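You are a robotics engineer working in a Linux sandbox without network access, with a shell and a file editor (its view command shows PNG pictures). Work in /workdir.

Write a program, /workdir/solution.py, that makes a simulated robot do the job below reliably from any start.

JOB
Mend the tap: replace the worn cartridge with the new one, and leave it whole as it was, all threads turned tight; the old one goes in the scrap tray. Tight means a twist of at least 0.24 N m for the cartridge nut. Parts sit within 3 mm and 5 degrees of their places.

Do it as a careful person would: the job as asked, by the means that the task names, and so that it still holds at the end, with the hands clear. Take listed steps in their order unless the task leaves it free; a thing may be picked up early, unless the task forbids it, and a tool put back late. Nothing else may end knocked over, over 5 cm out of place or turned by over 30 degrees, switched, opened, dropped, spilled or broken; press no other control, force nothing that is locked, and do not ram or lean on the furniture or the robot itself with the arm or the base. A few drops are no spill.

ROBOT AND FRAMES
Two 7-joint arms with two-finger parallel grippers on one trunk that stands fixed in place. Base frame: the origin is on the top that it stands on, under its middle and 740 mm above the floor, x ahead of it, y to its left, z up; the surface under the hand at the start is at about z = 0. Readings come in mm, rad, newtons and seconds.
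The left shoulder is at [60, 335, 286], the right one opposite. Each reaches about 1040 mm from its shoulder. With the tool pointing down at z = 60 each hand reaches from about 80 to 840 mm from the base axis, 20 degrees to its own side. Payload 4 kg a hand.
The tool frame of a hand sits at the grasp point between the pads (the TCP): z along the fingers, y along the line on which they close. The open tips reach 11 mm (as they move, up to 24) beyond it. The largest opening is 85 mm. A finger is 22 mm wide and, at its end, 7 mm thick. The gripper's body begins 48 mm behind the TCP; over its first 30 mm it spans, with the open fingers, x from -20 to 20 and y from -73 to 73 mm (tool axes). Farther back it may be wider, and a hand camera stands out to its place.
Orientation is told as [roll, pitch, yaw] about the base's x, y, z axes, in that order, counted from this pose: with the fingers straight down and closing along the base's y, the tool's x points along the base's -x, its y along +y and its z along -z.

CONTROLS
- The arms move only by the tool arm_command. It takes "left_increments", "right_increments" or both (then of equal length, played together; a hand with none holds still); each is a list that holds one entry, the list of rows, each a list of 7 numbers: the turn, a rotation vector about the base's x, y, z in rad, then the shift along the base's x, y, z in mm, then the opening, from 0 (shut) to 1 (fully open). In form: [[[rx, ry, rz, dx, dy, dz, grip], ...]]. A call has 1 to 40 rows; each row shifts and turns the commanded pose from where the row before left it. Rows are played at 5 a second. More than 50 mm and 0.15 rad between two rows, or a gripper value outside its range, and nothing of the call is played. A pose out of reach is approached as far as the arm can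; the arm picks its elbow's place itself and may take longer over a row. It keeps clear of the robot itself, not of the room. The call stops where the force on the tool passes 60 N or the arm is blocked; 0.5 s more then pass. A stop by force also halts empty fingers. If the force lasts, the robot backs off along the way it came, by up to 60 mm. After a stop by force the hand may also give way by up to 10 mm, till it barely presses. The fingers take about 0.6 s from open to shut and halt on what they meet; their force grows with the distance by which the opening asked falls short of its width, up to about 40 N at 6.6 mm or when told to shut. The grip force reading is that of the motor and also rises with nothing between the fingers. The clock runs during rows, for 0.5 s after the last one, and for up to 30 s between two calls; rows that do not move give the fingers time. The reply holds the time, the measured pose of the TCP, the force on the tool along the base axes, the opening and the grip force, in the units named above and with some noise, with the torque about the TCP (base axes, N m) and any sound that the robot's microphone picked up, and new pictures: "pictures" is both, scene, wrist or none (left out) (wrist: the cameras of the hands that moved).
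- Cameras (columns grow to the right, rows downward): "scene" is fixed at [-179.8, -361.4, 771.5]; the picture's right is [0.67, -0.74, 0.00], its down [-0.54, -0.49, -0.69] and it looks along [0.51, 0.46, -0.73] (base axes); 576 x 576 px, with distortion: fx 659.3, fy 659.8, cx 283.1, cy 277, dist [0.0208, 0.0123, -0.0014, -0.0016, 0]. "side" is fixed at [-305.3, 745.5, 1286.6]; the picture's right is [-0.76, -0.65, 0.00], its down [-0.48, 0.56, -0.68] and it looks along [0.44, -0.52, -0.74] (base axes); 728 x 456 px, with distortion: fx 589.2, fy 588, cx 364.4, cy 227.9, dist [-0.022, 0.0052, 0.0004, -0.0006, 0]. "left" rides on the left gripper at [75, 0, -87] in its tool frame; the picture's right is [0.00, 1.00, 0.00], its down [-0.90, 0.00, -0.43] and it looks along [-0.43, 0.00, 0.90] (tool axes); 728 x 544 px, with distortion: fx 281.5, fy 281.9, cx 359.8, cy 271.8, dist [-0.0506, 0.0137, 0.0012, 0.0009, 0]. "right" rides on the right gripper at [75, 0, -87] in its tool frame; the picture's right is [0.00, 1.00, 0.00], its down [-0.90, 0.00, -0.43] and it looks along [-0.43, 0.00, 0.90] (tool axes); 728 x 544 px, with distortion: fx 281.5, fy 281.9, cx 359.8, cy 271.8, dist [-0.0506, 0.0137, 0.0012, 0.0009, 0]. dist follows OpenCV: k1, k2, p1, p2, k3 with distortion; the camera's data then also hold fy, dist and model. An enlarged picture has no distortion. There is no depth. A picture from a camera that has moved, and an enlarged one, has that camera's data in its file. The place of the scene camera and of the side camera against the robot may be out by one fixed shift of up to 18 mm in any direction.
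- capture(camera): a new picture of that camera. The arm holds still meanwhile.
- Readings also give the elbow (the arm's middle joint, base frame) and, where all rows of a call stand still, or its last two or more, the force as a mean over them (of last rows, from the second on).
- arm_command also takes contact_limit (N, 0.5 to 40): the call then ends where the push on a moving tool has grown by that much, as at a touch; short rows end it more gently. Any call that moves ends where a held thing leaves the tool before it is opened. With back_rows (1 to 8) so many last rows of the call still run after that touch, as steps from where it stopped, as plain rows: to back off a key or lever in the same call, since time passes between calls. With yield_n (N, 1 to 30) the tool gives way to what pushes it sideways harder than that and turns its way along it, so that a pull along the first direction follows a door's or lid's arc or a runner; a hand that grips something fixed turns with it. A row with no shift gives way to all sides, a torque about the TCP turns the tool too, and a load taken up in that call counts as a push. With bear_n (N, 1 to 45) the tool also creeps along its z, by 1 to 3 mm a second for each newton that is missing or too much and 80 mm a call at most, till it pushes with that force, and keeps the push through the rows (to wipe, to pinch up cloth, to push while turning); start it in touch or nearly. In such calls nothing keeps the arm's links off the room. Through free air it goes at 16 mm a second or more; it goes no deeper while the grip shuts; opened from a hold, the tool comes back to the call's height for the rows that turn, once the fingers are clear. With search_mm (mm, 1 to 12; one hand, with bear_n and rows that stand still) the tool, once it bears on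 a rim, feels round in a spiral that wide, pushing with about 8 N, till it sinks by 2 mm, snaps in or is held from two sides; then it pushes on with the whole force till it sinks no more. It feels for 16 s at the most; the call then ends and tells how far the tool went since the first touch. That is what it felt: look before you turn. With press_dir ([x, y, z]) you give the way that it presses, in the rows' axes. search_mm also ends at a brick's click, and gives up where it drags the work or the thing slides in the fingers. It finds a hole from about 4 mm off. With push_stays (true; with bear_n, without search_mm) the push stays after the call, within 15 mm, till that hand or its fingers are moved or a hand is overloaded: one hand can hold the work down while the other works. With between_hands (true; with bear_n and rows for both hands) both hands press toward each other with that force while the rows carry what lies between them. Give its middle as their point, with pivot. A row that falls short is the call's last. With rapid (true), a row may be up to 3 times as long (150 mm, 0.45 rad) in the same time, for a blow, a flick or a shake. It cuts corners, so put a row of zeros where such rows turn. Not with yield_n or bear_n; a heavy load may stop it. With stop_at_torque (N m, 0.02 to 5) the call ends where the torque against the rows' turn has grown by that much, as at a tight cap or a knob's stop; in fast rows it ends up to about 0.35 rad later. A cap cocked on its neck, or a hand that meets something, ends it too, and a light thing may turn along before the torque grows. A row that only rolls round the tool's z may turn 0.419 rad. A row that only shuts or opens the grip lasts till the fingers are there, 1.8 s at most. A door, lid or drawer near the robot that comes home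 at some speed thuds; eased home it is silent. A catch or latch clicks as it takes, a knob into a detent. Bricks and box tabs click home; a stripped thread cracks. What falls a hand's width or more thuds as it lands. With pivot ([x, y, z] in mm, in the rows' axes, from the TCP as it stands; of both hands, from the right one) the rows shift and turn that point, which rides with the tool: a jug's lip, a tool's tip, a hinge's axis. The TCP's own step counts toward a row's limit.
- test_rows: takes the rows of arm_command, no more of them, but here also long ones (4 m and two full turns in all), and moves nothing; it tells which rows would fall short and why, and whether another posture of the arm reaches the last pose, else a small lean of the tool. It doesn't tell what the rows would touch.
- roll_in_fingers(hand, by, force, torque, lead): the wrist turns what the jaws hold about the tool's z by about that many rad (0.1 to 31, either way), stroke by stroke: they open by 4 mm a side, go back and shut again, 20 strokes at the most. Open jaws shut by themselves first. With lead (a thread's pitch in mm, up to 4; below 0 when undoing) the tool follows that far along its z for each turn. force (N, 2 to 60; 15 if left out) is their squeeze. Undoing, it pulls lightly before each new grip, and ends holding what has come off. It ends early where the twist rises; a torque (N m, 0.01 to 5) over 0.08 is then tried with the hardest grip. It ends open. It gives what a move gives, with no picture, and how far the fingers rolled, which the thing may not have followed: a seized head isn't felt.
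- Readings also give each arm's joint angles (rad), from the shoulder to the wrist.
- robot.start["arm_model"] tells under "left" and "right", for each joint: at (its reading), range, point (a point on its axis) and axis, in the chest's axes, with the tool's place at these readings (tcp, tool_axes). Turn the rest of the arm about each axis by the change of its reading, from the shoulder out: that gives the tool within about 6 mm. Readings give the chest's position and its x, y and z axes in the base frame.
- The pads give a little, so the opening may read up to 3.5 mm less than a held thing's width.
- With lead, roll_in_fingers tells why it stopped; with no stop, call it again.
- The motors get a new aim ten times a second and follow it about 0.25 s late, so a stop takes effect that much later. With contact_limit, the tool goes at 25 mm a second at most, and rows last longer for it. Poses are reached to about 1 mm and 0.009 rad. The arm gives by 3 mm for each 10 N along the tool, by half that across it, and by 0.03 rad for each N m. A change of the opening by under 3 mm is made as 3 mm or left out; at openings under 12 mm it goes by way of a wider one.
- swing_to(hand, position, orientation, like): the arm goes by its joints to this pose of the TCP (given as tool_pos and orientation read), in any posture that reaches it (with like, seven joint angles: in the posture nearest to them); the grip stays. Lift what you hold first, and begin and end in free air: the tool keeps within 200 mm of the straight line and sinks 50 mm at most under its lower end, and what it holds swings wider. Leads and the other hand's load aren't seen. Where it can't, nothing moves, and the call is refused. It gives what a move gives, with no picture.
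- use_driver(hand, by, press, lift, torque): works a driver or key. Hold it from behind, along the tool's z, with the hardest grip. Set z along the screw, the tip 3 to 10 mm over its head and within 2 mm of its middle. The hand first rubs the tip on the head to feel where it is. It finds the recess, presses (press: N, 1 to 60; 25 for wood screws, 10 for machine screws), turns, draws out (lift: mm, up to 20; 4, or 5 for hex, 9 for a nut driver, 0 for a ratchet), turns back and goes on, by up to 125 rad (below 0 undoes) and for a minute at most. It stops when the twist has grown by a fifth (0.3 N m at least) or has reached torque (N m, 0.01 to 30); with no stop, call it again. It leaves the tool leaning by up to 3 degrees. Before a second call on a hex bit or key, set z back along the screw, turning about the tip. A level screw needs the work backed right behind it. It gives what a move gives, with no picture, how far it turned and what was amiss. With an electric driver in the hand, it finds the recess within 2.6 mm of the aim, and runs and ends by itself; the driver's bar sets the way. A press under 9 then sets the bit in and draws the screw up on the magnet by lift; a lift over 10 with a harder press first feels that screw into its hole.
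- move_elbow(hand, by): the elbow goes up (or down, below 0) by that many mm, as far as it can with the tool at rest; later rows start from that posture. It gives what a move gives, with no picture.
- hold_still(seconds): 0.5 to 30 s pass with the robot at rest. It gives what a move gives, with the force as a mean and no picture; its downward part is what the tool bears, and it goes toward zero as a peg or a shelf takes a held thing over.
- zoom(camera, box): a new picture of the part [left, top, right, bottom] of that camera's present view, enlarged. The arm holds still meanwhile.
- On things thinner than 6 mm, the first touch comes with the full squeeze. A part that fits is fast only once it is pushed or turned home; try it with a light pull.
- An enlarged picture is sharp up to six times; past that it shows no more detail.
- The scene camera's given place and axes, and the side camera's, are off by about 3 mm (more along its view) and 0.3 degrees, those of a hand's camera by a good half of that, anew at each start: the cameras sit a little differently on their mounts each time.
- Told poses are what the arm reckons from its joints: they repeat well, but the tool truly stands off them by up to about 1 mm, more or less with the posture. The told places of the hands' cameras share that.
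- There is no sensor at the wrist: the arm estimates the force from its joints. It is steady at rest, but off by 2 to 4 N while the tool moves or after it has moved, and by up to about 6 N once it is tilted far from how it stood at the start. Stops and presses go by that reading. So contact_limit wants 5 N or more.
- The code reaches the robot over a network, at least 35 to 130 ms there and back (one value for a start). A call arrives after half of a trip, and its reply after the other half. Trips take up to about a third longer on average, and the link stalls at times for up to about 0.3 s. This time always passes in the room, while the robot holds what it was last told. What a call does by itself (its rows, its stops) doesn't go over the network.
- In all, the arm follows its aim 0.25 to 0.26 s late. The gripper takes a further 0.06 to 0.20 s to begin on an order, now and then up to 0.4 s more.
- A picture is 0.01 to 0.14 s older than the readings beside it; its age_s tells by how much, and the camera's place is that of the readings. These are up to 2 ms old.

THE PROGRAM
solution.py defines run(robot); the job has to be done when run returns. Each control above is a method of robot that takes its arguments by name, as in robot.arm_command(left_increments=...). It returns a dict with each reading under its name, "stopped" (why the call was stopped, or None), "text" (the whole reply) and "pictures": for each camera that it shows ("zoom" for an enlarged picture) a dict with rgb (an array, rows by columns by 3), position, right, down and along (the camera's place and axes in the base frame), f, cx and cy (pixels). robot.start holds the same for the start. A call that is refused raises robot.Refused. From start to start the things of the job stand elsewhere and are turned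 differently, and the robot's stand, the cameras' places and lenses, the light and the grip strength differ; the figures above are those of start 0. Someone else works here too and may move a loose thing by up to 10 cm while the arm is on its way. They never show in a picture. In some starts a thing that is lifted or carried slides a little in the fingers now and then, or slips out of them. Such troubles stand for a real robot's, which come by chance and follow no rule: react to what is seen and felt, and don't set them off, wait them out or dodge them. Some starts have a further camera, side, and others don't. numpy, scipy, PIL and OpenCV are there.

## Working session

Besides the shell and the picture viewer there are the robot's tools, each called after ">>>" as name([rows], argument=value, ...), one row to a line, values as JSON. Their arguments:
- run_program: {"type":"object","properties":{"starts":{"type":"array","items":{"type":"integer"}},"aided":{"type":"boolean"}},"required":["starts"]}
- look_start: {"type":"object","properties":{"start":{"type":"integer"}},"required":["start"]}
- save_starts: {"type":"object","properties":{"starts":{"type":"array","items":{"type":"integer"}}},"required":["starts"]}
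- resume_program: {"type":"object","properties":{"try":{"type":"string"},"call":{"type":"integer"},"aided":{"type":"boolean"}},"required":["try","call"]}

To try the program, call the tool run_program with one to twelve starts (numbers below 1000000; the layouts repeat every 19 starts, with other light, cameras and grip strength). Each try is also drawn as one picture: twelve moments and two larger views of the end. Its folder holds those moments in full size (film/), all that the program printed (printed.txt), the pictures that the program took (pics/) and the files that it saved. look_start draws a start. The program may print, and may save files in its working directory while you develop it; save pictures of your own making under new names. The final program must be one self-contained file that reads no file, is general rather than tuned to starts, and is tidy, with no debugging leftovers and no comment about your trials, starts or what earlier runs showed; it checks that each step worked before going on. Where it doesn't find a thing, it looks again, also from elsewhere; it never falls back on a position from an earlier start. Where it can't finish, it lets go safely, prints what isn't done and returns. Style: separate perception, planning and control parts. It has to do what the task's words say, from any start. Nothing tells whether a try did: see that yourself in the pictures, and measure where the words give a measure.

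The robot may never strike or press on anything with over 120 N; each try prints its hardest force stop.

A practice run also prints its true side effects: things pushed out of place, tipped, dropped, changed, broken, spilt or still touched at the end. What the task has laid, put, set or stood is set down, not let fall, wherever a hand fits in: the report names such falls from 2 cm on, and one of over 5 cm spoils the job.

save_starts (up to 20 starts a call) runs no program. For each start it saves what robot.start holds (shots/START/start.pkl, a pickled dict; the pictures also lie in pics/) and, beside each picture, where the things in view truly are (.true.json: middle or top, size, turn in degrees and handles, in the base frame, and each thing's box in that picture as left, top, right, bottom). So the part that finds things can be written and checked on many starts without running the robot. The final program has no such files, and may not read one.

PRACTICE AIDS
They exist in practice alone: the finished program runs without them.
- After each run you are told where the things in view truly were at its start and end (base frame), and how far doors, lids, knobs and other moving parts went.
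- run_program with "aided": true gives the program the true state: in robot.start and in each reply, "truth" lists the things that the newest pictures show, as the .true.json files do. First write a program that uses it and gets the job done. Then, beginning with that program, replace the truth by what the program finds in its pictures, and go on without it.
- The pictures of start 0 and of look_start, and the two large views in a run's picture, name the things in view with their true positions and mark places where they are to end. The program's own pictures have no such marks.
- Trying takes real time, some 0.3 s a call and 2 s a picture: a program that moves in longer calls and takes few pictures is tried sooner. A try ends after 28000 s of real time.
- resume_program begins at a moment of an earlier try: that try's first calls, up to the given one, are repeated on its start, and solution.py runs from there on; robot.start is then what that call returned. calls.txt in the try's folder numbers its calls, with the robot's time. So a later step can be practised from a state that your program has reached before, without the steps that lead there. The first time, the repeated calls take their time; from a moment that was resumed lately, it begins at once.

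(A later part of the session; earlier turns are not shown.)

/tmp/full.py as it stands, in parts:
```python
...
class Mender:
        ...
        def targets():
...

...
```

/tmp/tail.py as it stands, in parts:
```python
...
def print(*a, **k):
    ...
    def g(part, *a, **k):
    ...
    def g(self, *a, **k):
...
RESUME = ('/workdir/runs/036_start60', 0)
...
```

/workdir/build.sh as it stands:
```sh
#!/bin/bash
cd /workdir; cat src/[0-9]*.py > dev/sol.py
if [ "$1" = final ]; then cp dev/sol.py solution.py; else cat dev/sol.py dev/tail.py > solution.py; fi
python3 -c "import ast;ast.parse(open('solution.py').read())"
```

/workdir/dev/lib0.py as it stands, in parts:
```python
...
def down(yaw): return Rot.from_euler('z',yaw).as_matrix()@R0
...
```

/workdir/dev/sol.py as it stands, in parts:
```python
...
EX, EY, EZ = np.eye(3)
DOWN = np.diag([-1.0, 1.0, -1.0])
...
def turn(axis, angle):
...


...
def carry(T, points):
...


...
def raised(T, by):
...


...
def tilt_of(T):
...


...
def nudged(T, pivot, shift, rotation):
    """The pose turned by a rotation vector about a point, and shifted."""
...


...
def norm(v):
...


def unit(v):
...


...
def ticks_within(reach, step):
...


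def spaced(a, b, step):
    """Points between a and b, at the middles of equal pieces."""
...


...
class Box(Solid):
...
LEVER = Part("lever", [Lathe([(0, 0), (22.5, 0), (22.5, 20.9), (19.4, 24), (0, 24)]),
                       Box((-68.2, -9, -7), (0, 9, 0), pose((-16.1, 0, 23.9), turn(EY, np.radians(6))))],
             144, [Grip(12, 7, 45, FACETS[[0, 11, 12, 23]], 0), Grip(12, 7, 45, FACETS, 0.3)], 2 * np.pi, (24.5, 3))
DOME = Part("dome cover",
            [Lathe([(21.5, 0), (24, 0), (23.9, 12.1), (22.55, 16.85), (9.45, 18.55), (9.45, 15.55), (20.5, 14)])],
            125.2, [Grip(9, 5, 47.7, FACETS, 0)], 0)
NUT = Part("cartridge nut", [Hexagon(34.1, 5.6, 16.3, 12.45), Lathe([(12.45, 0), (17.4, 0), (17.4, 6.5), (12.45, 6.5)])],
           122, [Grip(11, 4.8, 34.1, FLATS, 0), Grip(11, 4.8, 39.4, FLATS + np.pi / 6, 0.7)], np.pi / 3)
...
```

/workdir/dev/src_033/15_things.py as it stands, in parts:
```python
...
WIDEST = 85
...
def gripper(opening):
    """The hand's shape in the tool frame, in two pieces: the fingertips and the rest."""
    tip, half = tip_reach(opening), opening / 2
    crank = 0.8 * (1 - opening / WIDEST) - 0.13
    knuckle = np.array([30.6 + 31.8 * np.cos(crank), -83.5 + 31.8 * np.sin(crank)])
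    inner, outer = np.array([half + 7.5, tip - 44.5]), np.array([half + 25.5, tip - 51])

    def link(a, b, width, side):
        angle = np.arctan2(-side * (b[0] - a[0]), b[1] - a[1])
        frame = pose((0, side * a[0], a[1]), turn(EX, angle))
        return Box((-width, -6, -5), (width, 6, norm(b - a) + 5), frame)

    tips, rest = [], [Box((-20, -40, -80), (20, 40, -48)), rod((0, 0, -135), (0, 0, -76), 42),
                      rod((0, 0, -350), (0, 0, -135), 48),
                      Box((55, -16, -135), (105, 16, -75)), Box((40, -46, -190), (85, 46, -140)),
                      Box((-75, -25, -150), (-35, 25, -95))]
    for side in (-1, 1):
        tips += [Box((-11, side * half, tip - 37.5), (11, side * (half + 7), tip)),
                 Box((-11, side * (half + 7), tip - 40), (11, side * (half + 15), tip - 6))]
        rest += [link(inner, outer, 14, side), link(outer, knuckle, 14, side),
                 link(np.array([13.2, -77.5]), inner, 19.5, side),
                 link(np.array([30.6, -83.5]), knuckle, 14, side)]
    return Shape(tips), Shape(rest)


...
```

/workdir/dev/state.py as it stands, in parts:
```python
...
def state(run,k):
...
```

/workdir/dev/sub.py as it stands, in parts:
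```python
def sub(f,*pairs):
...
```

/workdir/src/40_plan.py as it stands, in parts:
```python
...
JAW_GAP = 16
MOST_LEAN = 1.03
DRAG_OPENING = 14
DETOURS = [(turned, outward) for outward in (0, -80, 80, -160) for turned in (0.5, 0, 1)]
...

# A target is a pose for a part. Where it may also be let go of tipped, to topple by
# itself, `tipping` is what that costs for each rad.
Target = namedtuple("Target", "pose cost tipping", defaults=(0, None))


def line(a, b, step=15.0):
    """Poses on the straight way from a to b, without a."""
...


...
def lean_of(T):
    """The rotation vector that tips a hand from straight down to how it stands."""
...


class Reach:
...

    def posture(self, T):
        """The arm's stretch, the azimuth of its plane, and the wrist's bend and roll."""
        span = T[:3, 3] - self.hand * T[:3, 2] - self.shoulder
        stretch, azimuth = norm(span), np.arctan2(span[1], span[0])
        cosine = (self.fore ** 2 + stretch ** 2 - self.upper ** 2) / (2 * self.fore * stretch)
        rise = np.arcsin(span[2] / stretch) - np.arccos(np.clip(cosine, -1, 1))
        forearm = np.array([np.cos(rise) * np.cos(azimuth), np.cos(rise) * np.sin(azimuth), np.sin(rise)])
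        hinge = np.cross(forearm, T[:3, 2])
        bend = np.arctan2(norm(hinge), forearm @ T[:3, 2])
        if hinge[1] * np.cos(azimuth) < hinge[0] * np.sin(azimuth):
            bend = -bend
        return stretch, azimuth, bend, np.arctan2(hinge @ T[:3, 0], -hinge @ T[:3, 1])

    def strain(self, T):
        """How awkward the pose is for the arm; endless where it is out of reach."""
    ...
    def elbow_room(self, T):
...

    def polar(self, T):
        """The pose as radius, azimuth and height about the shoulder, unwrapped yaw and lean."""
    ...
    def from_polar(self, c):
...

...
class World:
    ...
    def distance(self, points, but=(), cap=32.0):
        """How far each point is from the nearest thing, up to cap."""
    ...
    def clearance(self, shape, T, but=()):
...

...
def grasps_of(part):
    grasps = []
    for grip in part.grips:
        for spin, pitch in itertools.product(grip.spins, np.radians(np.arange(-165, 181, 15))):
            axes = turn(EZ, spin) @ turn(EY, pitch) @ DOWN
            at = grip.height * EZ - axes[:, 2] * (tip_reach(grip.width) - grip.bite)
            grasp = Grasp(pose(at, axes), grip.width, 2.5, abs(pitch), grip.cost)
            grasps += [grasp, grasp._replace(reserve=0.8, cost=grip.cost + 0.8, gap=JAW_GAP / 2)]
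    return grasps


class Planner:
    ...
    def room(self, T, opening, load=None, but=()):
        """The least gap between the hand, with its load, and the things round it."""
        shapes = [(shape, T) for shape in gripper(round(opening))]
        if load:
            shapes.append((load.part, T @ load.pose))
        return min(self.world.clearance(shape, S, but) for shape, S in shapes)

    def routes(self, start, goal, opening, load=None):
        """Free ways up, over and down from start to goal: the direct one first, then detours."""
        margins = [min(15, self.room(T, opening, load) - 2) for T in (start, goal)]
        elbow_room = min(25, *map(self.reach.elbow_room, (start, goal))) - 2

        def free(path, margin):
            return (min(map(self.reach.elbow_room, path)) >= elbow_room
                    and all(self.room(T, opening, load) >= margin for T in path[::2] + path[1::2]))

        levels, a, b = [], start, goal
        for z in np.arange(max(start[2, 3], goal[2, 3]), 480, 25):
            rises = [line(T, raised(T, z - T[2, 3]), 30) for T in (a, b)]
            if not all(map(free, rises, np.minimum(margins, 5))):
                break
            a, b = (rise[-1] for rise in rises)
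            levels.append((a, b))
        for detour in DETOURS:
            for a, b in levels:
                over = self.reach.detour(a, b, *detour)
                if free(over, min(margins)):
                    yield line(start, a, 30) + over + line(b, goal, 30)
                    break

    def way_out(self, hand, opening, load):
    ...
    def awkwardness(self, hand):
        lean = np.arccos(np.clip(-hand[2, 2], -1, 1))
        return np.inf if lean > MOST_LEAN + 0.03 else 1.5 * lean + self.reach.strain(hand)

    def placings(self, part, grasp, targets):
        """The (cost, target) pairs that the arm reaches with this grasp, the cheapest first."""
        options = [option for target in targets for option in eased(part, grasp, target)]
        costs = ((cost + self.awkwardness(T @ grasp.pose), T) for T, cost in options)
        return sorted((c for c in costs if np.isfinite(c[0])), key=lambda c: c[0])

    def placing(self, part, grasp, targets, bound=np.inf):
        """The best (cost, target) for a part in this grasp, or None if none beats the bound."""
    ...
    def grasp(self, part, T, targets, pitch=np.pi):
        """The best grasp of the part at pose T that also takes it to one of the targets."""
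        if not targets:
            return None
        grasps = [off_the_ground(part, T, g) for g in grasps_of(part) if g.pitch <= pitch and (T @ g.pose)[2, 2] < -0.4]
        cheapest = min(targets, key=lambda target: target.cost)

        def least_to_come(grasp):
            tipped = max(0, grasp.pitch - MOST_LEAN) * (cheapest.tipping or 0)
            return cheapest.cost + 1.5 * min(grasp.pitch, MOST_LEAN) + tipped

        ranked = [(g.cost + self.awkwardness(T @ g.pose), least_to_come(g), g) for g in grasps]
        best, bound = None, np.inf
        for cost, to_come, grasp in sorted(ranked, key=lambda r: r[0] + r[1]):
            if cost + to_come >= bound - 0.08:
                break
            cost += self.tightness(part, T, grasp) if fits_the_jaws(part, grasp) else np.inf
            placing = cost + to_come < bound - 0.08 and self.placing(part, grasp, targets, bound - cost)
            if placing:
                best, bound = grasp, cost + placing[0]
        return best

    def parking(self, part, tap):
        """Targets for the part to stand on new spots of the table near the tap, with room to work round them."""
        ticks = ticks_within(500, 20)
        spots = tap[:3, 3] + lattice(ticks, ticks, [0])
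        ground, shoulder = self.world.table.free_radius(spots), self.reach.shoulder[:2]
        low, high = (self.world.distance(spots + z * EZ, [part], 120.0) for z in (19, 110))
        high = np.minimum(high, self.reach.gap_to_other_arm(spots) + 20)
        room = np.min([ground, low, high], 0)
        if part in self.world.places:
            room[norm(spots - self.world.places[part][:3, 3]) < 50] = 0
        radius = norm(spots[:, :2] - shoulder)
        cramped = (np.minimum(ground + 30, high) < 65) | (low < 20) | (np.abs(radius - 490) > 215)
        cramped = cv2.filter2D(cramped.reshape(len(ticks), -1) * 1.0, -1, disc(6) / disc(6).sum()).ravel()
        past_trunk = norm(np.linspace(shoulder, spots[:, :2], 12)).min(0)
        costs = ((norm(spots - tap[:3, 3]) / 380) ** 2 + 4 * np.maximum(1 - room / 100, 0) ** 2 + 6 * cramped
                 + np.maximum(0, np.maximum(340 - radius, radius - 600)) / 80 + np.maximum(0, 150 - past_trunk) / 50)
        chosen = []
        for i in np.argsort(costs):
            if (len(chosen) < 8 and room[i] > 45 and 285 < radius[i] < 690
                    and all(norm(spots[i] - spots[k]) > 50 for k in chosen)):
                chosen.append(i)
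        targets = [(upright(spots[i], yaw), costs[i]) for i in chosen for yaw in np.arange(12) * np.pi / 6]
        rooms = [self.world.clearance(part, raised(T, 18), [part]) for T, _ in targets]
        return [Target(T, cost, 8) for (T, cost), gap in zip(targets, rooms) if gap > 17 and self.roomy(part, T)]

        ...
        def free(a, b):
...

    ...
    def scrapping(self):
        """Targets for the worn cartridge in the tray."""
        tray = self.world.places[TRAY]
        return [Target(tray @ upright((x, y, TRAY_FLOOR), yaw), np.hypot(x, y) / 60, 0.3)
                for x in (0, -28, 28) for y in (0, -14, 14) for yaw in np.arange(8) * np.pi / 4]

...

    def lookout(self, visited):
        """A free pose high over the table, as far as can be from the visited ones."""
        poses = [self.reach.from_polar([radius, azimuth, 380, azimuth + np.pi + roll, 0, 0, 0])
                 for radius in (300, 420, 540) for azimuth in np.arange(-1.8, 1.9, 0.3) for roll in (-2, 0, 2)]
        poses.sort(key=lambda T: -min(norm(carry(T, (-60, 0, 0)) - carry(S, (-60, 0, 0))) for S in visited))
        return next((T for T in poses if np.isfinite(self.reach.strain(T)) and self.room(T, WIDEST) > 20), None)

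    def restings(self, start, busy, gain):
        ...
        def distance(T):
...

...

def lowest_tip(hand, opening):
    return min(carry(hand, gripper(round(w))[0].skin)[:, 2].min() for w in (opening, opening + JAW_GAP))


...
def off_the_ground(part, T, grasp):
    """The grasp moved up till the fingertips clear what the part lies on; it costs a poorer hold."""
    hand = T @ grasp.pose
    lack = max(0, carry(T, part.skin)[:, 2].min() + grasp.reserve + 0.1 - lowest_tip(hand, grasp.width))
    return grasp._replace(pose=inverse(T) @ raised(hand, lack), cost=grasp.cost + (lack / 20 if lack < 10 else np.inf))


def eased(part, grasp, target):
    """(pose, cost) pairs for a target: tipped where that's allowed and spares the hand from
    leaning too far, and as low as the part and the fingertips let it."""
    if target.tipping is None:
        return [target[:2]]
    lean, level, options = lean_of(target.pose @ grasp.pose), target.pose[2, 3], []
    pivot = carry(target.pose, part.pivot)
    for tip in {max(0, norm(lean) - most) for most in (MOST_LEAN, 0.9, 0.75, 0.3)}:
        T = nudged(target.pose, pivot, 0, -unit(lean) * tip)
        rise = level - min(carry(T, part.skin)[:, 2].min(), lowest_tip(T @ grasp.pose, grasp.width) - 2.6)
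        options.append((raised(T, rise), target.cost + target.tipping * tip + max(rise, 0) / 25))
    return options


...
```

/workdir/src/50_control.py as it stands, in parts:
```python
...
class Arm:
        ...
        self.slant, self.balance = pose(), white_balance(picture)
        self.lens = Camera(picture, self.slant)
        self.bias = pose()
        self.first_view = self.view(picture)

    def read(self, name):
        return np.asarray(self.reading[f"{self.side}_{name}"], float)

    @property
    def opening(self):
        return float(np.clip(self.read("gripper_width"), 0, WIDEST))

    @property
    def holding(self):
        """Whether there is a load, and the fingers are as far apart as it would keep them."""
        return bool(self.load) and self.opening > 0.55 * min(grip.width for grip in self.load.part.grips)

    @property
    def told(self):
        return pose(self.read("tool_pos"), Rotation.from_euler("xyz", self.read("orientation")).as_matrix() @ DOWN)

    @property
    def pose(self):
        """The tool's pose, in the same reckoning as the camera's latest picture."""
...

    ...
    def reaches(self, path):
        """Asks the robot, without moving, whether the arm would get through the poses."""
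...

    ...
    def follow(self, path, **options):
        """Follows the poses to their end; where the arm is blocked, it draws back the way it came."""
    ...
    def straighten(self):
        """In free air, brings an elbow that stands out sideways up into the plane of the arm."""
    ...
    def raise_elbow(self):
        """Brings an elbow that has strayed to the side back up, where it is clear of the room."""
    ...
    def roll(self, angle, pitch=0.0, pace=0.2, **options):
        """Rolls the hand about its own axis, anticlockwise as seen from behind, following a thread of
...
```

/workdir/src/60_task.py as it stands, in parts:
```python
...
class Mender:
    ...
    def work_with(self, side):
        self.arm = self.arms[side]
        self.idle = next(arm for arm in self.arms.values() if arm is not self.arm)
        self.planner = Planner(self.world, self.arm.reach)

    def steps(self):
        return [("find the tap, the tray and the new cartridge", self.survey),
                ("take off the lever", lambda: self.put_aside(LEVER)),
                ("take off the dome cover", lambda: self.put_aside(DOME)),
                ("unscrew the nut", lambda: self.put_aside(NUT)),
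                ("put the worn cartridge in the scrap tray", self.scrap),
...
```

```bash
cd /workdir && cp -r src dev/src_040 && cat dev/sub.py && cat > /tmp/e.py <<'EOF'
import sys; sys.path.insert(0,'dev')
from sub import sub
sub('src/15_things.py',
'''                      Box((55, -16, -135), (105, 16, -75)), Box((40, -46, -190), (85, 46, -140)),
                      Box((-75, -25, -150), (-35, 25, -95))]''',
'''                      Box((55, -16, -135), (89, 16, -81)), Box((40, -46, -190), (85, 46, -140)),
                      Box((-54, -25, -150), (-35, 25, -88))]''')
sub('src/40_plan.py',
'''MOST_LEAN = 1.03
''','''LEANS = 0.3, 0.75, 0.9, 1.03, 1.11, 1.19, 1.27, 1.35   # rad that the hand may lean to let go of a tipped part
PITCHES = np.radians([*range(-165, 181, 15), -129, -113, 113, 129])
''',
'''# A target is a pose for a part. Where it may also be let go of tipped, to topple by
# itself, `tipping` is what that costs for each rad.
Target = namedtuple("Target", "pose cost tipping", defaults=(0, None))
''','''# A target is an upright pose for a part. Where it may also be let go of tipped, to topple
# by itself, `tipping` gives the cost of that from the angle.
Target = namedtuple("Target", "pose cost tipping", defaults=(0, None))


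def righting_cost(tip):
    """A part that is tipped by more than about a rad no longer falls on its foot."""
    return 8 * tip + 50 * max(0, tip - 0.88)


def laying_cost(tip):
    return 0.3 * tip


def leaning_cost(lean):
    return np.inf if lean > LEANS[-1] + 0.03 else 1.5 * lean + 3 * max(0, lean - 1.05)
''',
'''    def posture(self, T):
        """The arm's stretch, the azimuth of its plane, and the wrist's bend and roll."""
        span = T[:3, 3] - self.hand * T[:3, 2] - self.shoulder
        stretch, azimuth = norm(span), np.arctan2(span[1], span[0])
        cosine = (self.fore ** 2 + stretch ** 2 - self.upper ** 2) / (2 * self.fore * stretch)
        rise = np.arcsin(span[2] / stretch) - np.arccos(np.clip(cosine, -1, 1))
        forearm = np.array([np.cos(rise) * np.cos(azimuth), np.cos(rise) * np.sin(azimuth), np.sin(rise)])
        hinge''','''    def forearm(self, T):
        """The wrist's place, and the forearm's direction toward it."""
        span = T[:3, 3] - self.hand * T[:3, 2] - self.shoulder
        stretch, azimuth = norm(span), np.arctan2(span[1], span[0])
        cosine = (self.fore ** 2 + stretch ** 2 - self.upper ** 2) / (2 * self.fore * stretch)
        rise = np.arcsin(span[2] / stretch) - np.arccos(np.clip(cosine, -1, 1))
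        return self.shoulder + span, np.r_[np.cos(rise) * np.array([np.cos(azimuth), np.sin(azimuth)]), np.sin(rise)]

    def posture(self, T):
        """The arm's stretch, the azimuth of its plane, and the wrist's bend and roll."""
        wrist, forearm = self.forearm(T)
        span = wrist - self.shoulder
        stretch, azimuth = norm(span), np.arctan2(span[1], span[0])
        hinge''',
'''        for spin, pitch in itertools.product(grip.spins, np.radians(np.arange(-165, 181, 15))):
            axes = turn(EZ, spin) @ turn(EY, pitch) @ DOWN
            at =''','''        for spin, pitch in itertools.product(grip.spins, PITCHES):
            axes = turn(EZ, spin) @ turn(EY, pitch) @ DOWN
            at =''',
'''        """The least gap between the hand, with its load, and the things round it."""
''','''        """The least gap between the hand, with its load and its forearm, and the things round it."""
''',
'''        return min(self.world.clearance(shape, S, but) for shape, S in shapes)
''','''        wrist, along = self.reach.forearm(T)
        forearm = self.world.distance(spaced(wrist, wrist - 240 * along, 40), but, 85.0).min() - 50
        return min(forearm, *(self.world.clearance(shape, S, but) for shape, S in shapes))
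''',
'''        """Free ways up, over and down from start to goal: the direct one first, then detours."""''',
'''        """Free ways up, over and down from start to goal: the direct one first, then detours,
        and at last those that leave out the way straight up or the way straight down."""''',
'''        levels, a, b = [], start, goal
        for z in np.arange(max(start[2, 3], goal[2, 3]), 480, 25):
            rises = [line(T, raised(T, z - T[2, 3]), 30) for T in (a, b)]
            if not all(map(free, rises, np.minimum(margins, 5))):
                break
            a, b = (rise[-1] for rise in rises)
            levels.append((a, b))
        for detour in DETOURS:
            for a, b in levels:
                over = self.reach.detour(a, b, *detour)
                if free(over, min(margins)):
                    yield line(start, a, 30) + over + line(b, goal, 30)
                    break
''','''        def rises(T, margin):
            for z in np.arange(max(start[2, 3], goal[2, 3]), 480, 25):
                rise = line(T, raised(T, z - T[2, 3]), 30)
                T = rise[-1] if free(rise, min(margin, 5)) else T
                yield T

        ups, downs = (list(rises(T, margin)) for T, margin in zip((start, goal), margins))
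        for ends in ((ups, downs), (itertools.repeat(start), downs), (ups, itertools.repeat(goal))):
            for detour in DETOURS:
                for a, b in zip(*ends):
                    over = self.reach.detour(a, b, *detour)
                    if free(over, min(margins)):
                        yield line(start, a, 30) + over + line(b, goal, 30)
                        break
''',
'''        lean = np.arccos(np.clip(-hand[2, 2], -1, 1))
        return np.inf if lean > MOST_LEAN + 0.03 else 1.5 * lean + self.reach.strain(hand)
''','''        cost = leaning_cost(np.arccos(np.clip(-hand[2, 2], -1, 1)))
        return cost if np.isinf(cost) else cost + self.reach.strain(hand)
''',
'''        options = [option for target in targets for option in eased(part, grasp, target)]
        costs = ((cost + self.awkwardness(T @ grasp.pose), T) for T, cost in options)
''','''        ways = tippings(part, grasp, targets[0].tipping) if targets else []
        options = ((target.pose @ tipped, target.cost + cost) for target in targets for tipped, cost in ways)
        costs = ((cost + self.awkwardness(T @ grasp.pose), T) for T, cost in options)
''',
'''        grasps = [off_the_ground(part, T, g) for g in grasps_of(part) if g.pitch <= pitch and (T @ g.pose)[2, 2] < -0.4]
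        cheapest = min(targets, key=lambda target: target.cost)

        def least_to_come(grasp):
            tipped = max(0, grasp.pitch - MOST_LEAN) * (cheapest.tipping or 0)
            return cheapest.cost + 1.5 * min(grasp.pitch, MOST_LEAN) + tipped
''','''        grasps = [off_the_ground(part, T, g) for g in grasps_of(part) if g.pitch <= pitch and (T @ g.pose)[2, 2] < -0.3]
        cheapest = min(targets, key=lambda target: target.cost)

        def least_to_come(grasp):
            if cheapest.tipping is None:
                return cheapest.cost + leaning_cost(grasp.pitch)
            return cheapest.cost + min(leaning_cost(lean) + cheapest.tipping(grasp.pitch - lean)
                                       for lean in np.minimum(LEANS, grasp.pitch))
''',
'''[Target(T, cost, 8) for''','''[Target(T, cost, righting_cost) for''',
'''np.hypot(x, y) / 60, 0.3)''','''np.hypot(x, y) / 60, laying_cost)''',
'''    def lookout(self, visited):
        """A free pose high over the table, as far as can be from the visited ones."""
        poses = [self.reach.from_polar([radius, azimuth, 380, azimuth + np.pi + roll, 0, 0, 0])
                 for radius in (300, 420, 540) for azimuth in np.arange(-1.8, 1.9, 0.3) for roll in (-2, 0, 2)]
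        poses.sort(key=lambda T: -min(norm(carry(T, (-60, 0, 0)) - carry(S, (-60, 0, 0))) for S in visited))
        return next((T for T in poses if np.isfinite(self.reach.strain(T)) and self.room(T, WIDEST) > 20), None)
''','''    def high_poses(self, radii, rolls):
        """Free poses high over the table, at these distances from the shoulder."""
        poses = [self.reach.from_polar([radius, azimuth, 380, azimuth + np.pi + roll, 0, 0, 0])
                 for radius in radii for azimuth in ticks_within(1.55, 0.3) for roll in rolls]
        return [T for T in poses if np.isfinite(self.reach.strain(T)) and self.room(T, WIDEST) > 20]

    def lookout(self, visited):
        """The high pose that is farthest from the visited ones."""
        def novelty(T):
            return min(norm(carry(T, (-60, 0, 0)) - carry(S, (-60, 0, 0))) for S in visited)

        return max(self.high_poses((300, 420, 540), (-2, 0, 2)), key=novelty, default=None)

    def perches(self):
        """High poses in which the upper arm stands upright, the farthest from the other arm first."""
        return sorted(self.high_poses([310], [0]), key=lambda T: abs(self.reach.polar(T)[1]) - self.reach.elbow_room(T) / 100)
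''',
'''def eased(part, grasp, target):
    """(pose, cost) pairs for a target: tipped where that's allowed and spares the hand from
    leaning too far, and as low as the part and the fingertips let it."""
    if target.tipping is None:
        return [target[:2]]
    lean, level, options = lean_of(target.pose @ grasp.pose), target.pose[2, 3], []
    pivot = carry(target.pose, part.pivot)
    for tip in {max(0, norm(lean) - most) for most in (MOST_LEAN, 0.9, 0.75, 0.3)}:
        T = nudged(target.pose, pivot, 0, -unit(lean) * tip)
        rise = level - min(carry(T, part.skin)[:, 2].min(), lowest_tip(T @ grasp.pose, grasp.width) - 2.6)
        options.append((raised(T, rise), target.cost + target.tipping * tip + max(rise, 0) / 25))
    return options
''','''def tippings(part, grasp, tipping):
    """(pose, cost) pairs for letting go of a part, in its target's frame: tipped where that's allowed
    and spares the hand from leaning too far, and as low as the part and the hand let it."""
    if tipping is None:
        return [(pose(), 0)]
    lean, options = lean_of(grasp.pose), []
    for tip in {max(0, norm(lean) - most) for most in LEANS}:
        T = nudged(pose(), part.pivot, 0, -unit(lean) * tip)
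        T = raised(T, -carry(T, part.skin)[:, 2].min())
        fall = max(0, 2.6 - lowest(T @ grasp.pose, grasp.width, 0), 4 - lowest(T @ grasp.pose, grasp.width, 1))
        if fall < 18:
            options.append((raised(T, fall), tipping(tip) + (T[2, 3] + fall) / 25))
    return options
''',
'''def lowest_tip(hand, opening):
    return min(carry(hand, gripper(round(w))[0].skin)[:, 2].min() for w in (opening, opening + JAW_GAP))
''','''def lowest(hand, opening, piece):
    """How low a piece of the hand comes while the jaws open from a grip."""
    return min(carry(hand, gripper(round(w))[piece].skin)[:, 2].min() for w in (opening, opening + JAW_GAP))
''',
'''lowest_tip(hand, grasp.width))''','''lowest(hand, grasp.width, 0))''')
sub('src/60_task.py',
'''        arm = self.arm
        arm.raise_elbow()
        for path in self.planner.routes(arm.pose, goal, arm.opening, arm.load):
            if arm.reaches([*path, *onward]):
                arm.follow(path)
                return True
        arm.reach.barred.append(goal)
        return False
''','''        if self.arm.twisted and any(map(self.take_route, self.planner.perches()[:3])):
            self.arm.straighten()
        self.arm.raise_elbow()
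        return self.take_route(goal, *onward)

    def take_route(self, goal, *onward):
        arm = self.arm
        for path in self.planner.routes(arm.pose, goal, arm.opening, arm.load):
            if arm.reaches([*path, *onward]):
                arm.follow(path)
                return True
        arm.reach.barred.append(goal)
        return False
''')
sub('src/50_control.py',
'''    @property
    def told(self):''','''    @property
    def twisted(self):
        """Whether the upper arm has rolled over backward, which leaves the shoulder near its stops."""
        return abs(self.read("joint angles")[2]) > 1.9

    @property
    def told(self):''')
EOF
python3 /tmp/e.py && ./build.sh && python3 - <<'EOF'
import re,glob,numpy as np
for f in sorted(glob.glob('/workdir/runs/03[3-8]_start*/log.txt')):
    q=[[float(x) for x in m.split()] for m in re.findall(r' q\[([^\]]*)\]',open(f).read())]
    if q:
        q=np.array(q); print(f[14:27], len(q), 'max|q3| %.2f'%np.abs(q[:,2]).max(), (np.abs(q[:,2])>1.6).sum(), (np.abs(q[:,2])>1.9).sum())
EOF
```

```text
def sub(f,*pairs):
    f='/workdir/'+f; s=open(f).read()
    for a,b in zip(pairs[::2],pairs[1::2]):
        assert a in s,(f,a); s=s.replace(a,b)
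    open(f,'w').write(s)
035_start50/l 264 max|q3| 1.09 0 0
035_start53/l 264 max|q3| 1.09 0 0
035_start54/l 253 max|q3| 1.35 0 0
035_start55/l 254 max|q3| 0.97 0 0
035_start56/l 237 max|q3| 1.00 0 0
035_start57/l 241 max|q3| 0.90 0 0
035_start58/l 235 max|q3| 1.08 0 0
036_start59/l 238 max|q3| 0.94 0 0
036_start60/l 231 max|q3| 0.85 0 0
036_start61/l 273 max|q3| 1.50 0 0
036_start62/l 247 max|q3| 0.89 0 0
036_start63/l 236 max|q3| 1.11 0 0
036_start64/l 237 max|q3| 1.91 3 1
036_start65/l 302 max|q3| 1.57 0 0
038_start66/l 245 max|q3| 0.90 0 0
038_start67/l 280 max|q3| 1.60 0 0
038_start68/l 232 max|q3| 0.95 0 0
038_start69/l 253 max|q3| 1.05 0 0
038_start70/l 243 max|q3| 0.96 0 0
038_start71/l 338 max|q3| 3.08 243 214
038_start72/l 237 max|q3| 0.79 0 0
```

```bash
cd /workdir && python3 - <<'EOF'
import sys; sys.path.insert(0,'dev')
from sub import sub
sub('src/40_plan.py','tipping(tip) + (T[2, 3] + fall) / 25','tipping(tip) + fall / 10')
EOF
./build.sh; cat dev/mc.py; cat > /tmp/t.py <<'EOF'
import sys; sys.path.insert(0,'/workdir/dev')
from state import *
m=state('038_start71',7); pl=m.planner; m.arm.reach.barred=[]
T0=m.world.places[LEVER]
def show(part,T):
    m.world.places[part]=T
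    t=time.time(); spots=pl.parking(part,m.tap); g=pl.grasp(part,T,spots)
    if g is None: print(part.name,'none'); return
    c,P=pl.placing(part,g,spots); h=T@g.pose; H=P@g.pose
    print(part.name,T[:2,3].round(),'pitch %.0f pick lean %.0f cam %.2f  place lean %.0f tilt %.0f fall %.1f at %s cost %.1f  %.1fs'%(np.degrees(g.pitch),180-np.degrees(tilt_of(h)),h[2,0],180-np.degrees(tilt_of(H)),np.degrees(tilt_of(P)),carry(P,part.skin)[:,2].min(),P[:2,3].round(),c,time.time()-t))
show(LEVER,T0)
for a in (0,1,2,3,4,5):
    show(LEVER,pose((470,-470,T0[2,3]),turn(EZ,a)@T0[:3,:3]))
m.world.places.pop(LEVER)
for part in (NUT,DOME):
  for at in ((470,-470),(143,-151),(560,-400)):
    show(part,pose((*at,part.size[2]),turn(EZ,1)@turn(EX,np.pi)))
  m.world.places.pop(part)
EOF
python3 /tmp/t.py
```

```text
import sys; sys.path.insert(0,'/workdir/dev')
from state import *
from multiprocessing import Pool
RUNS=['029_start22','029_start11','029_start14','029_start18','029_start23','029_start31','030_start26','030_start27','030_start15','030_start28','030_start24','031_start38','031_start39','031_start40','031_start41','031_start44','031_start48']
def lie(part,tilt,at,rng):
    ax=turn(EZ,rng.uniform(0,7))@turn(EY,np.radians(tilt))@turn(EZ,rng.uniform(0,7) if part is not LEVER else 0)
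    return pose(np.r_[at-(ax@part.pivot)[:2],-(part.skin@ax[2]).min()],ax)
def sample_case(m,kind,rng):
    part,tilt,src=kind
    for _ in range(300):
        if src=='moved': c=carry(m.world.places[part],part.pivot)[:2]; d=rng.uniform(55,100)
        else:
            c0=carry(m.world.places[part],part.pivot)[:2]; c=m.tap[:2,3]; d=40+abs(rng.normal(0,140))
        a=rng.uniform(0,7); T=lie(part,tilt,c+d*np.array([np.cos(a),np.sin(a)]),rng)
        pts=carry(T,part.skin); top=pts.copy(); top[:,2]=25
        up=raised(T,38)
        if SLAB.distance(carry(inverse(m.tap),carry(T,part.pivot)*(1,1,0)+30*EZ))<-7 and m.world.distance(carry(up,part.skin)+EZ*3,[part]).min()>1: return up
        if m.world.distance(pts,[part]).min()>2 and m.world.distance(top,[part]).min()>2 and m.world.table.height(pts).max()<10: return T
def attempt(m,part):
    pl=m.planner; T=m.world.places[part]; start=m.arm.pose
    turns=np.arange(0,2*np.pi,np.pi/6) if part in (NUT,DOME) else [0]
    for how,ts,p in (('direct',[Target(m.seat(part)@upright((0,0,0),a)) for a in turns],0.3),('park',None,np.pi)):
        ts=ts or pl.parking(part,m.tap)
        for _ in range(6):
            g=pl.grasp(part,T,ts,p)
            if not g: break
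            goal=backed(T@g.pose,STAND_OFF)
            if next(pl.routes(start,goal,50),None): return how,g
            pl.reach.barred.append(goal)
    return 'NONE',None
def prep(run,part):
    m=state(run,4); m.work_with(m.arm.side); m.mind(m.arm,m.idle); m.arm.reach.barred=[]
    for q in (LEVER,DOME,NUT): m.world.places.pop(q)
    m.tap0=m.tap
    for q in (LEVER,DOME,NUT): m.world.places[q]=min(m.planner.parking(q,m.tap),key=lambda t:t.cost).pose
    for q in (NEW,NUT,DOME,LEVER):
        if q is part: break
        m.world.places[q]=m.seat(q)
    return m
KINDS={'NEWm':(NEW,0,'moved'),'NUTm':(NUT,0,'moved'),'DOMEm':(DOME,0,'moved'),'LEVERm':(LEVER,0,'moved'),'NEW90':(NEW,90,'drop'),'NUT0':(NUT,0,'drop'),'NUT90':(NUT,90,'drop'),'NUT180':(NUT,180,'drop'),'DOME0':(DOME,0,'drop'),'DOME180':(DOME,180,'drop'),'LEVER0':(LEVER,0,'drop'),'LEVER180':(LEVER,176,'drop')}
def job(a):
    run,name,n=a; kind=KINDS[name]; part=kind[0]; rng=np.random.default_rng(abs(sum(map(ord,run+name)))); out=[]
    m=prep(run,part); T0=m.world.places[part]
    if name=='NEWm' and tilt_of(T0)>1: kind=(NEW,90,'moved')
    for k in range(n):
        m.world.places[part]=T0; T=m.world.places[part]=sample_case(m,kind,rng); m.arm.reach.barred=[]; t0=time.time()
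        how,g=attempt(m,part); c=carry(T,part.pivot)
        out.append((name,how,run,carry(inverse(m.tap),c).round()[:2].tolist(),round(norm(c[:2]-m.arm.reach.shoulder[:2])),round(time.time()-t0,1),T))
    return out
if __name__=='__main__':
    names=sys.argv[2:] or KINDS
    R=[]
    for k in names:
        with Pool(2) as p: R+=sum(p.map(job,[(r,k,int(sys.argv[1])) for r in RUNS],1),[])
        pickle.dump(R,open('/tmp/mc.pkl','wb'))
        print(k,dict(collections.Counter(r[1] for r in R if r[0]==k)),'max %.0fs'%max(r[5] for r in R if r[0]==k),' '.join('%s%s/%d'%(r[2][9:],[int(x) for x in r[3]],r[4]) for r in R if r[0]==k and r[1]=='NONE').replace(', ',','),flush=True)
lever [ 143. -152.] pitch 129 pick lean 53 cam -0.80  place lean 77 tilt 52 fall 0.0 at [ 501. -555.] cost 12.6  1.2s
lever [ 470. -470.] pitch 129 pick lean 48 cam -0.75  place lean 77 tilt 52 fall 9.7 at [ 481. -575.] cost 15.8  1.3s
lever [ 470. -470.] pitch 135 pick lean 47 cam -0.73  place lean 77 tilt 58 fall 0.0 at [ 482. -574.] cost 18.8  0.9s
lever [ 470. -470.] pitch 129 pick lean 53 cam -0.80  place lean 77 tilt 52 fall 0.0 at [ 481. -575.] cost 12.7  0.6s
lever [ 470. -470.] pitch 129 pick lean 48 cam -0.75  place lean 77 tilt 52 fall 9.8 at [ 481. -575.] cost 15.8  0.9s
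lever [ 470. -470.] pitch 129 pick lean 48 cam -0.75  place lean 77 tilt 52 fall 9.7 at [ 481. -575.] cost 15.8  0.6s
lever [ 470. -470.] pitch 129 pick lean 48 cam -0.75  place lean 77 tilt 52 fall 9.8 at [ 481. -575.] cost 15.8  1.3s
cartridge nut [ 470. -470.] pitch 129 pick lean 51 cam -0.78  place lean 77 tilt 52 fall 17.7 at [ 497. -559.] cost 16.5  1.2s
cartridge nut [ 143. -151.] pitch 129 pick lean 51 cam -0.78  place lean 77 tilt 52 fall 17.6 at [ 497. -559.] cost 16.5  1.0s
cartridge nut [ 560. -400.] pitch 129 pick lean 51 cam -0.78  place lean 77 tilt 52 fall 17.4 at [ 497. -559.] cost 16.5  1.9s
dome cover [ 470. -470.] pitch 129 pick lean 51 cam -0.78  place lean 77 tilt 52 fall 12.4 at [ 498. -559.] cost 16.0  1.9s
dome cover [ 143. -151.] pitch 129 pick lean 51 cam -0.78  place lean 77 tilt 52 fall 12.4 at [ 498. -559.] cost 16.0  1.0s
dome cover [ 560. -400.] pitch 129 pick lean 51 cam -0.78  place lean 77 tilt 52 fall 12.4 at [ 498. -559.] cost 16.0  2.2s
```

```bash
cd /workdir && cat > dev/res.sh <<'EOF'
#!/bin/bash
# dev/res.sh run step [extra.py]
cd /workdir; ./build.sh
sed "s#^RESUME = None#RESUME = ('/workdir/runs/$1', $2)#" dev/tail.py > /tmp/tail.py && cat dev/sol.py /tmp/tail.py $3 > solution.py; grep "== step $2" runs/$1/log.txt
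EOF
chmod +x dev/res.sh; dev/res.sh 038_start71 7
```

```text
== step 7 done (push on the dome cover) call 369 t=671
```

>>> resume_program(try="038_start71", call=369)

```text
start 71: the program ran to its end; ended at 929 s after 119 calls; force stops 0; side effects: none; picture: runs/041_start71/film.png
truly, at the start (base frame, mm): new cartridge middle [465.0, -266.0, 34.0], turned 57.0 degrees; dome cover middle [354.0, -184.0, 134.0], turned -45.0 degrees; tap lever middle [331.0, -206.0, 160.0], turned -45.0 degrees; scrap top [241.0, -477.0, 4.0], turned -41.0 degrees; leaflet middle [413.0, 130.0, 133.0], turned -49.0 degrees; scrap tray middle [241.0, -477.0, 15.0], turned -41.0 degrees
truly, at the end (base frame, mm): new cartridge middle [354.0, -184.0, 121.0], turned -42.0 degrees; dome cover middle [354.0, -184.0, 134.0], turned -134.0 degrees; tap lever middle [332.0, -206.0, 160.0], turned -45.0 degrees; worn cartridge middle [261.0, -497.0, 38.0], turned -175.0 degrees; scrap top [241.0, -477.0, 4.0], turned -41.0 degrees; leaflet middle [413.0, 130.0, 133.0], turned -49.0 degrees; scrap tray middle [241.0, -477.0, 15.0], turned -41.0 degrees
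Trying again: the lever has slipped out of the fingers.
The tap is mended.
real 467s cpu 58s calls 69 mem 254 MB
```

```bash
cd /workdir && cut -c1-200 runs/041_start71/log.txt | grep -v "^    t.*arm_ {}" | head -90
```

```text
  grasp ('LEVER', None) [0.0s]
  parking (95, [(454, -444, 0.5), (494, -484, 0.8), (454, -524, 0.9)]) [0.1s]
  grasp ('LEVER', ('w45 p129 c0.4', '(151.95 -158.96 25.58|y138.6 t127.0)')) [1.0s]
    t682 r swin {'position': [318.1629583254089, -509.41278580077943, 379.7883307971292], 'orientation': [0, 0, np.float64(2.6813027287374394)], 'like': [np.float64(-0.6012899248523539), 0.1, 0, np.fl
  #1 near LEVER (142.42 -150.90 25.01|y101.3 t175.9) s=0.71  [0.1s]
  grasp ('LEVER', None) [0.0s]
  parking (95, [(454, -444, 0.5), (494, -484, 0.8), (454, -524, 0.9)]) [0.0s]
  grasp ('LEVER', ('w45 p150 c1.1', '(143.86 -143.72 26.32|y-101.1 t153.8)')) [1.1s]
    t692 r move {'by': 300} (186.90 -191.82 61.11|y139.1 t127.0) w60.2 F[ 2.7  3.2 -0.2] q[-0.26  0.88 -0.22  2.3  -0.52  0.81 -0.12]  ['right hand out of reach, approached as far as the arm can: row 
  #2 near LEVER (143.65 -152.94 24.72|y101.3 t176.2) s=0.71  [0.1s]
    t702 r arm_ {'contact_limit': 9} (146.16 -144.85 26.04|y-101.1 t153.7) w52.8 F[-0.5  1.5  0.2] q[ 0.92  0.75 -0.4   2.21  0.43  0.75 -0.29]  
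  #3 held LEVER (143.43 -152.10 85.69|y101.1 t175.5) s=0.66 moved [ 0.2   0.01 -1.3 ] [-0.04  0.92  0.24] [0.3s]
  #4 held LEVER (538.33 -506.12 44.08|y-134.5 t71.9) s=0.63 moved [ 0.12 -0.02  0.14] [-0.03 -0.03 -0.2 ] [0.2s]
    t723 r arm_ {'contact_limit': 12} (503.13 -551.35 49.33|y52.5 t102.7) w44.8 F[0.1 2.8 3.8] q[ 0.31  1.5   0.71  1.    0.32  1.6  -2.24]  
  #5 held LEVER (502.26 -552.50 42.82|y-135.1 t71.6) s=0.64 moved [ 0.14 -0.03 -0.13] [-0.05 -0.12 -0.06] [0.2s]
    t727 r arm_ {'contact_limit': 6} (502.98 -550.97 34.96|y52.7 t102.6) w44.8 F[0.3 4.  0.1] q[ 0.31  1.53  0.71  0.99  0.31  1.59 -2.26]  
  lower_to -2.18 (501.79 -552.63 28.82|y-134.9 t71.6) [3.6s]
  #6 anyhow LEVER (479.85 -594.59 53.18|y-81.6 t163.1) s=0.17  [20.7s]
    t766 r move {'by': 300} (493.51 -564.08 145.45|y-70.7 t0.0) w85.0 F[ 1.8 -0.2  0.2] q[-0.73  0.63 -0.37  1.58  0.26  0.98  2.19]  ['right hand out of reach, approached as far as the arm can: row 1
  #7 anyhow LEVER (477.32 -613.89 24.53|y-69.8 t176.8) s=0.58  [23.4s]
  grasp ('LEVER', None) [0.0s]
  parking (95, [(454, -444, 0.5), (494, -484, 0.8), (454, -524, 0.9)]) [0.0s]
  grasp ('LEVER', ('w45 p129 c0.4', '(483.54 -604.31 26.10|y-122.2 t127.6)')) [0.4s]
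  #8 near LEVER (476.87 -614.45 26.15|y-69.5 t175.5) s=0.71  [0.1s]
    t838 r arm_ {'contact_limit': 9} (482.90 -605.00 26.14|y-121.8 t126.0) w61.1 F[2.2 0.3 1.8] q[-0.01  1.11  0.17  1.46  0.78  1.16  0.56]  
  #9 held LEVER (477.07 -615.44 84.87|y-69.4 t175.9) s=0.74 moved [0.   0.02 0.68] [ 0.04  0.62 -0.09] [0.2s]
Trying again: the lever has slipped out of the fingers.
    t882 r move {'by': 300} (557.87 -729.39 144.44|y3.5 t0.1) w85.0 F[ 1.5  1.2 -1.1] q[-0.53  0.94  0.38  0.93 -0.31  1.32 -2.24]  ['right hand out of reach, approached as far as the arm can: row 1']
  #10 anyhow LEVER (582.57 -722.47 -0.51|y-9.1 t0.4) s=0.58  [1.8s]
  grasp ('LEVER', ('w45 p0 c0.0', '(582.57 -722.47 26.79|y163.4 t0.0)')) [0.1s]
  #11 standing LEVER (582.24 -722.43 -0.00|y-8.5 t0.0) s=0.66  [0.5s]
    t901 r arm_ {'contact_limit': 9} (582.47 -722.76 26.83|y163.9 t0.0) w61.1 F[-0.2  1.7 -0.7] q[-0.73  1.11 -0.21  0.94  0.21  1.11  0.26]  
  #12 held LEVER (581.96 -722.33 59.95|y-9.2 t0.0) s=0.80 moved [-0.25  0.07  0.34] [ 0.01 -0.04  0.65] [0.3s]
  #13 held LEVER (353.16 -184.04 203.57|y47.6 t0.6) s=0.67 moved [-0.13  0.03 -0.04] [ 0.01  1.01 -2.88] [0.3s]
    t916 r arm_ {'contact_limit': 12} (354.28 -183.57 189.99|y-145.0 t0.7) w44.2 F[-0.3  1.2 -2.2] q[-0.03  0.26 -0.6   2.03  0.2   0.91 -0.07]  
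  #14 held LEVER (354.05 -184.01 163.22|y45.7 t3.0) s=0.75 moved [-0.15  0.   -0.01] [-0.03  2.7  -1.  ] [0.3s]
    t921 r arm_ {'contact_limit': 6} (354.72 -183.41 172.70|y-145.8 t176.6) w44.2 F[2.6 0.9 0.2] q[ 0.01  0.33 -0.58  2.02  0.24  0.92 -0.13] stopped in row 11 (right hand): the force on the tool chan
  lower_to 1.55 (353.61 -184.42 145.55|y44.9 t0.0) [6.0s]
    t923 r arm_ {'contact_limit': 22} (354.52 -183.61 171.00|y-145.9 t176.5) w44.2 F[2.6 0.4 0.4] q[ 0.02  0.33 -0.57  2.02  0.24  0.92 -0.13] stopped in row 10 (right hand): the force on the tool cha
  #15 standing LEVER (353.62 -184.23 144.00|y45.3 t0.0) s=0.74  [0.5s]
== step 8 done (push on the lever) call 118 t=927
The tap is mended.
real 467s cpu 58s calls 69 mem 254 MB
```

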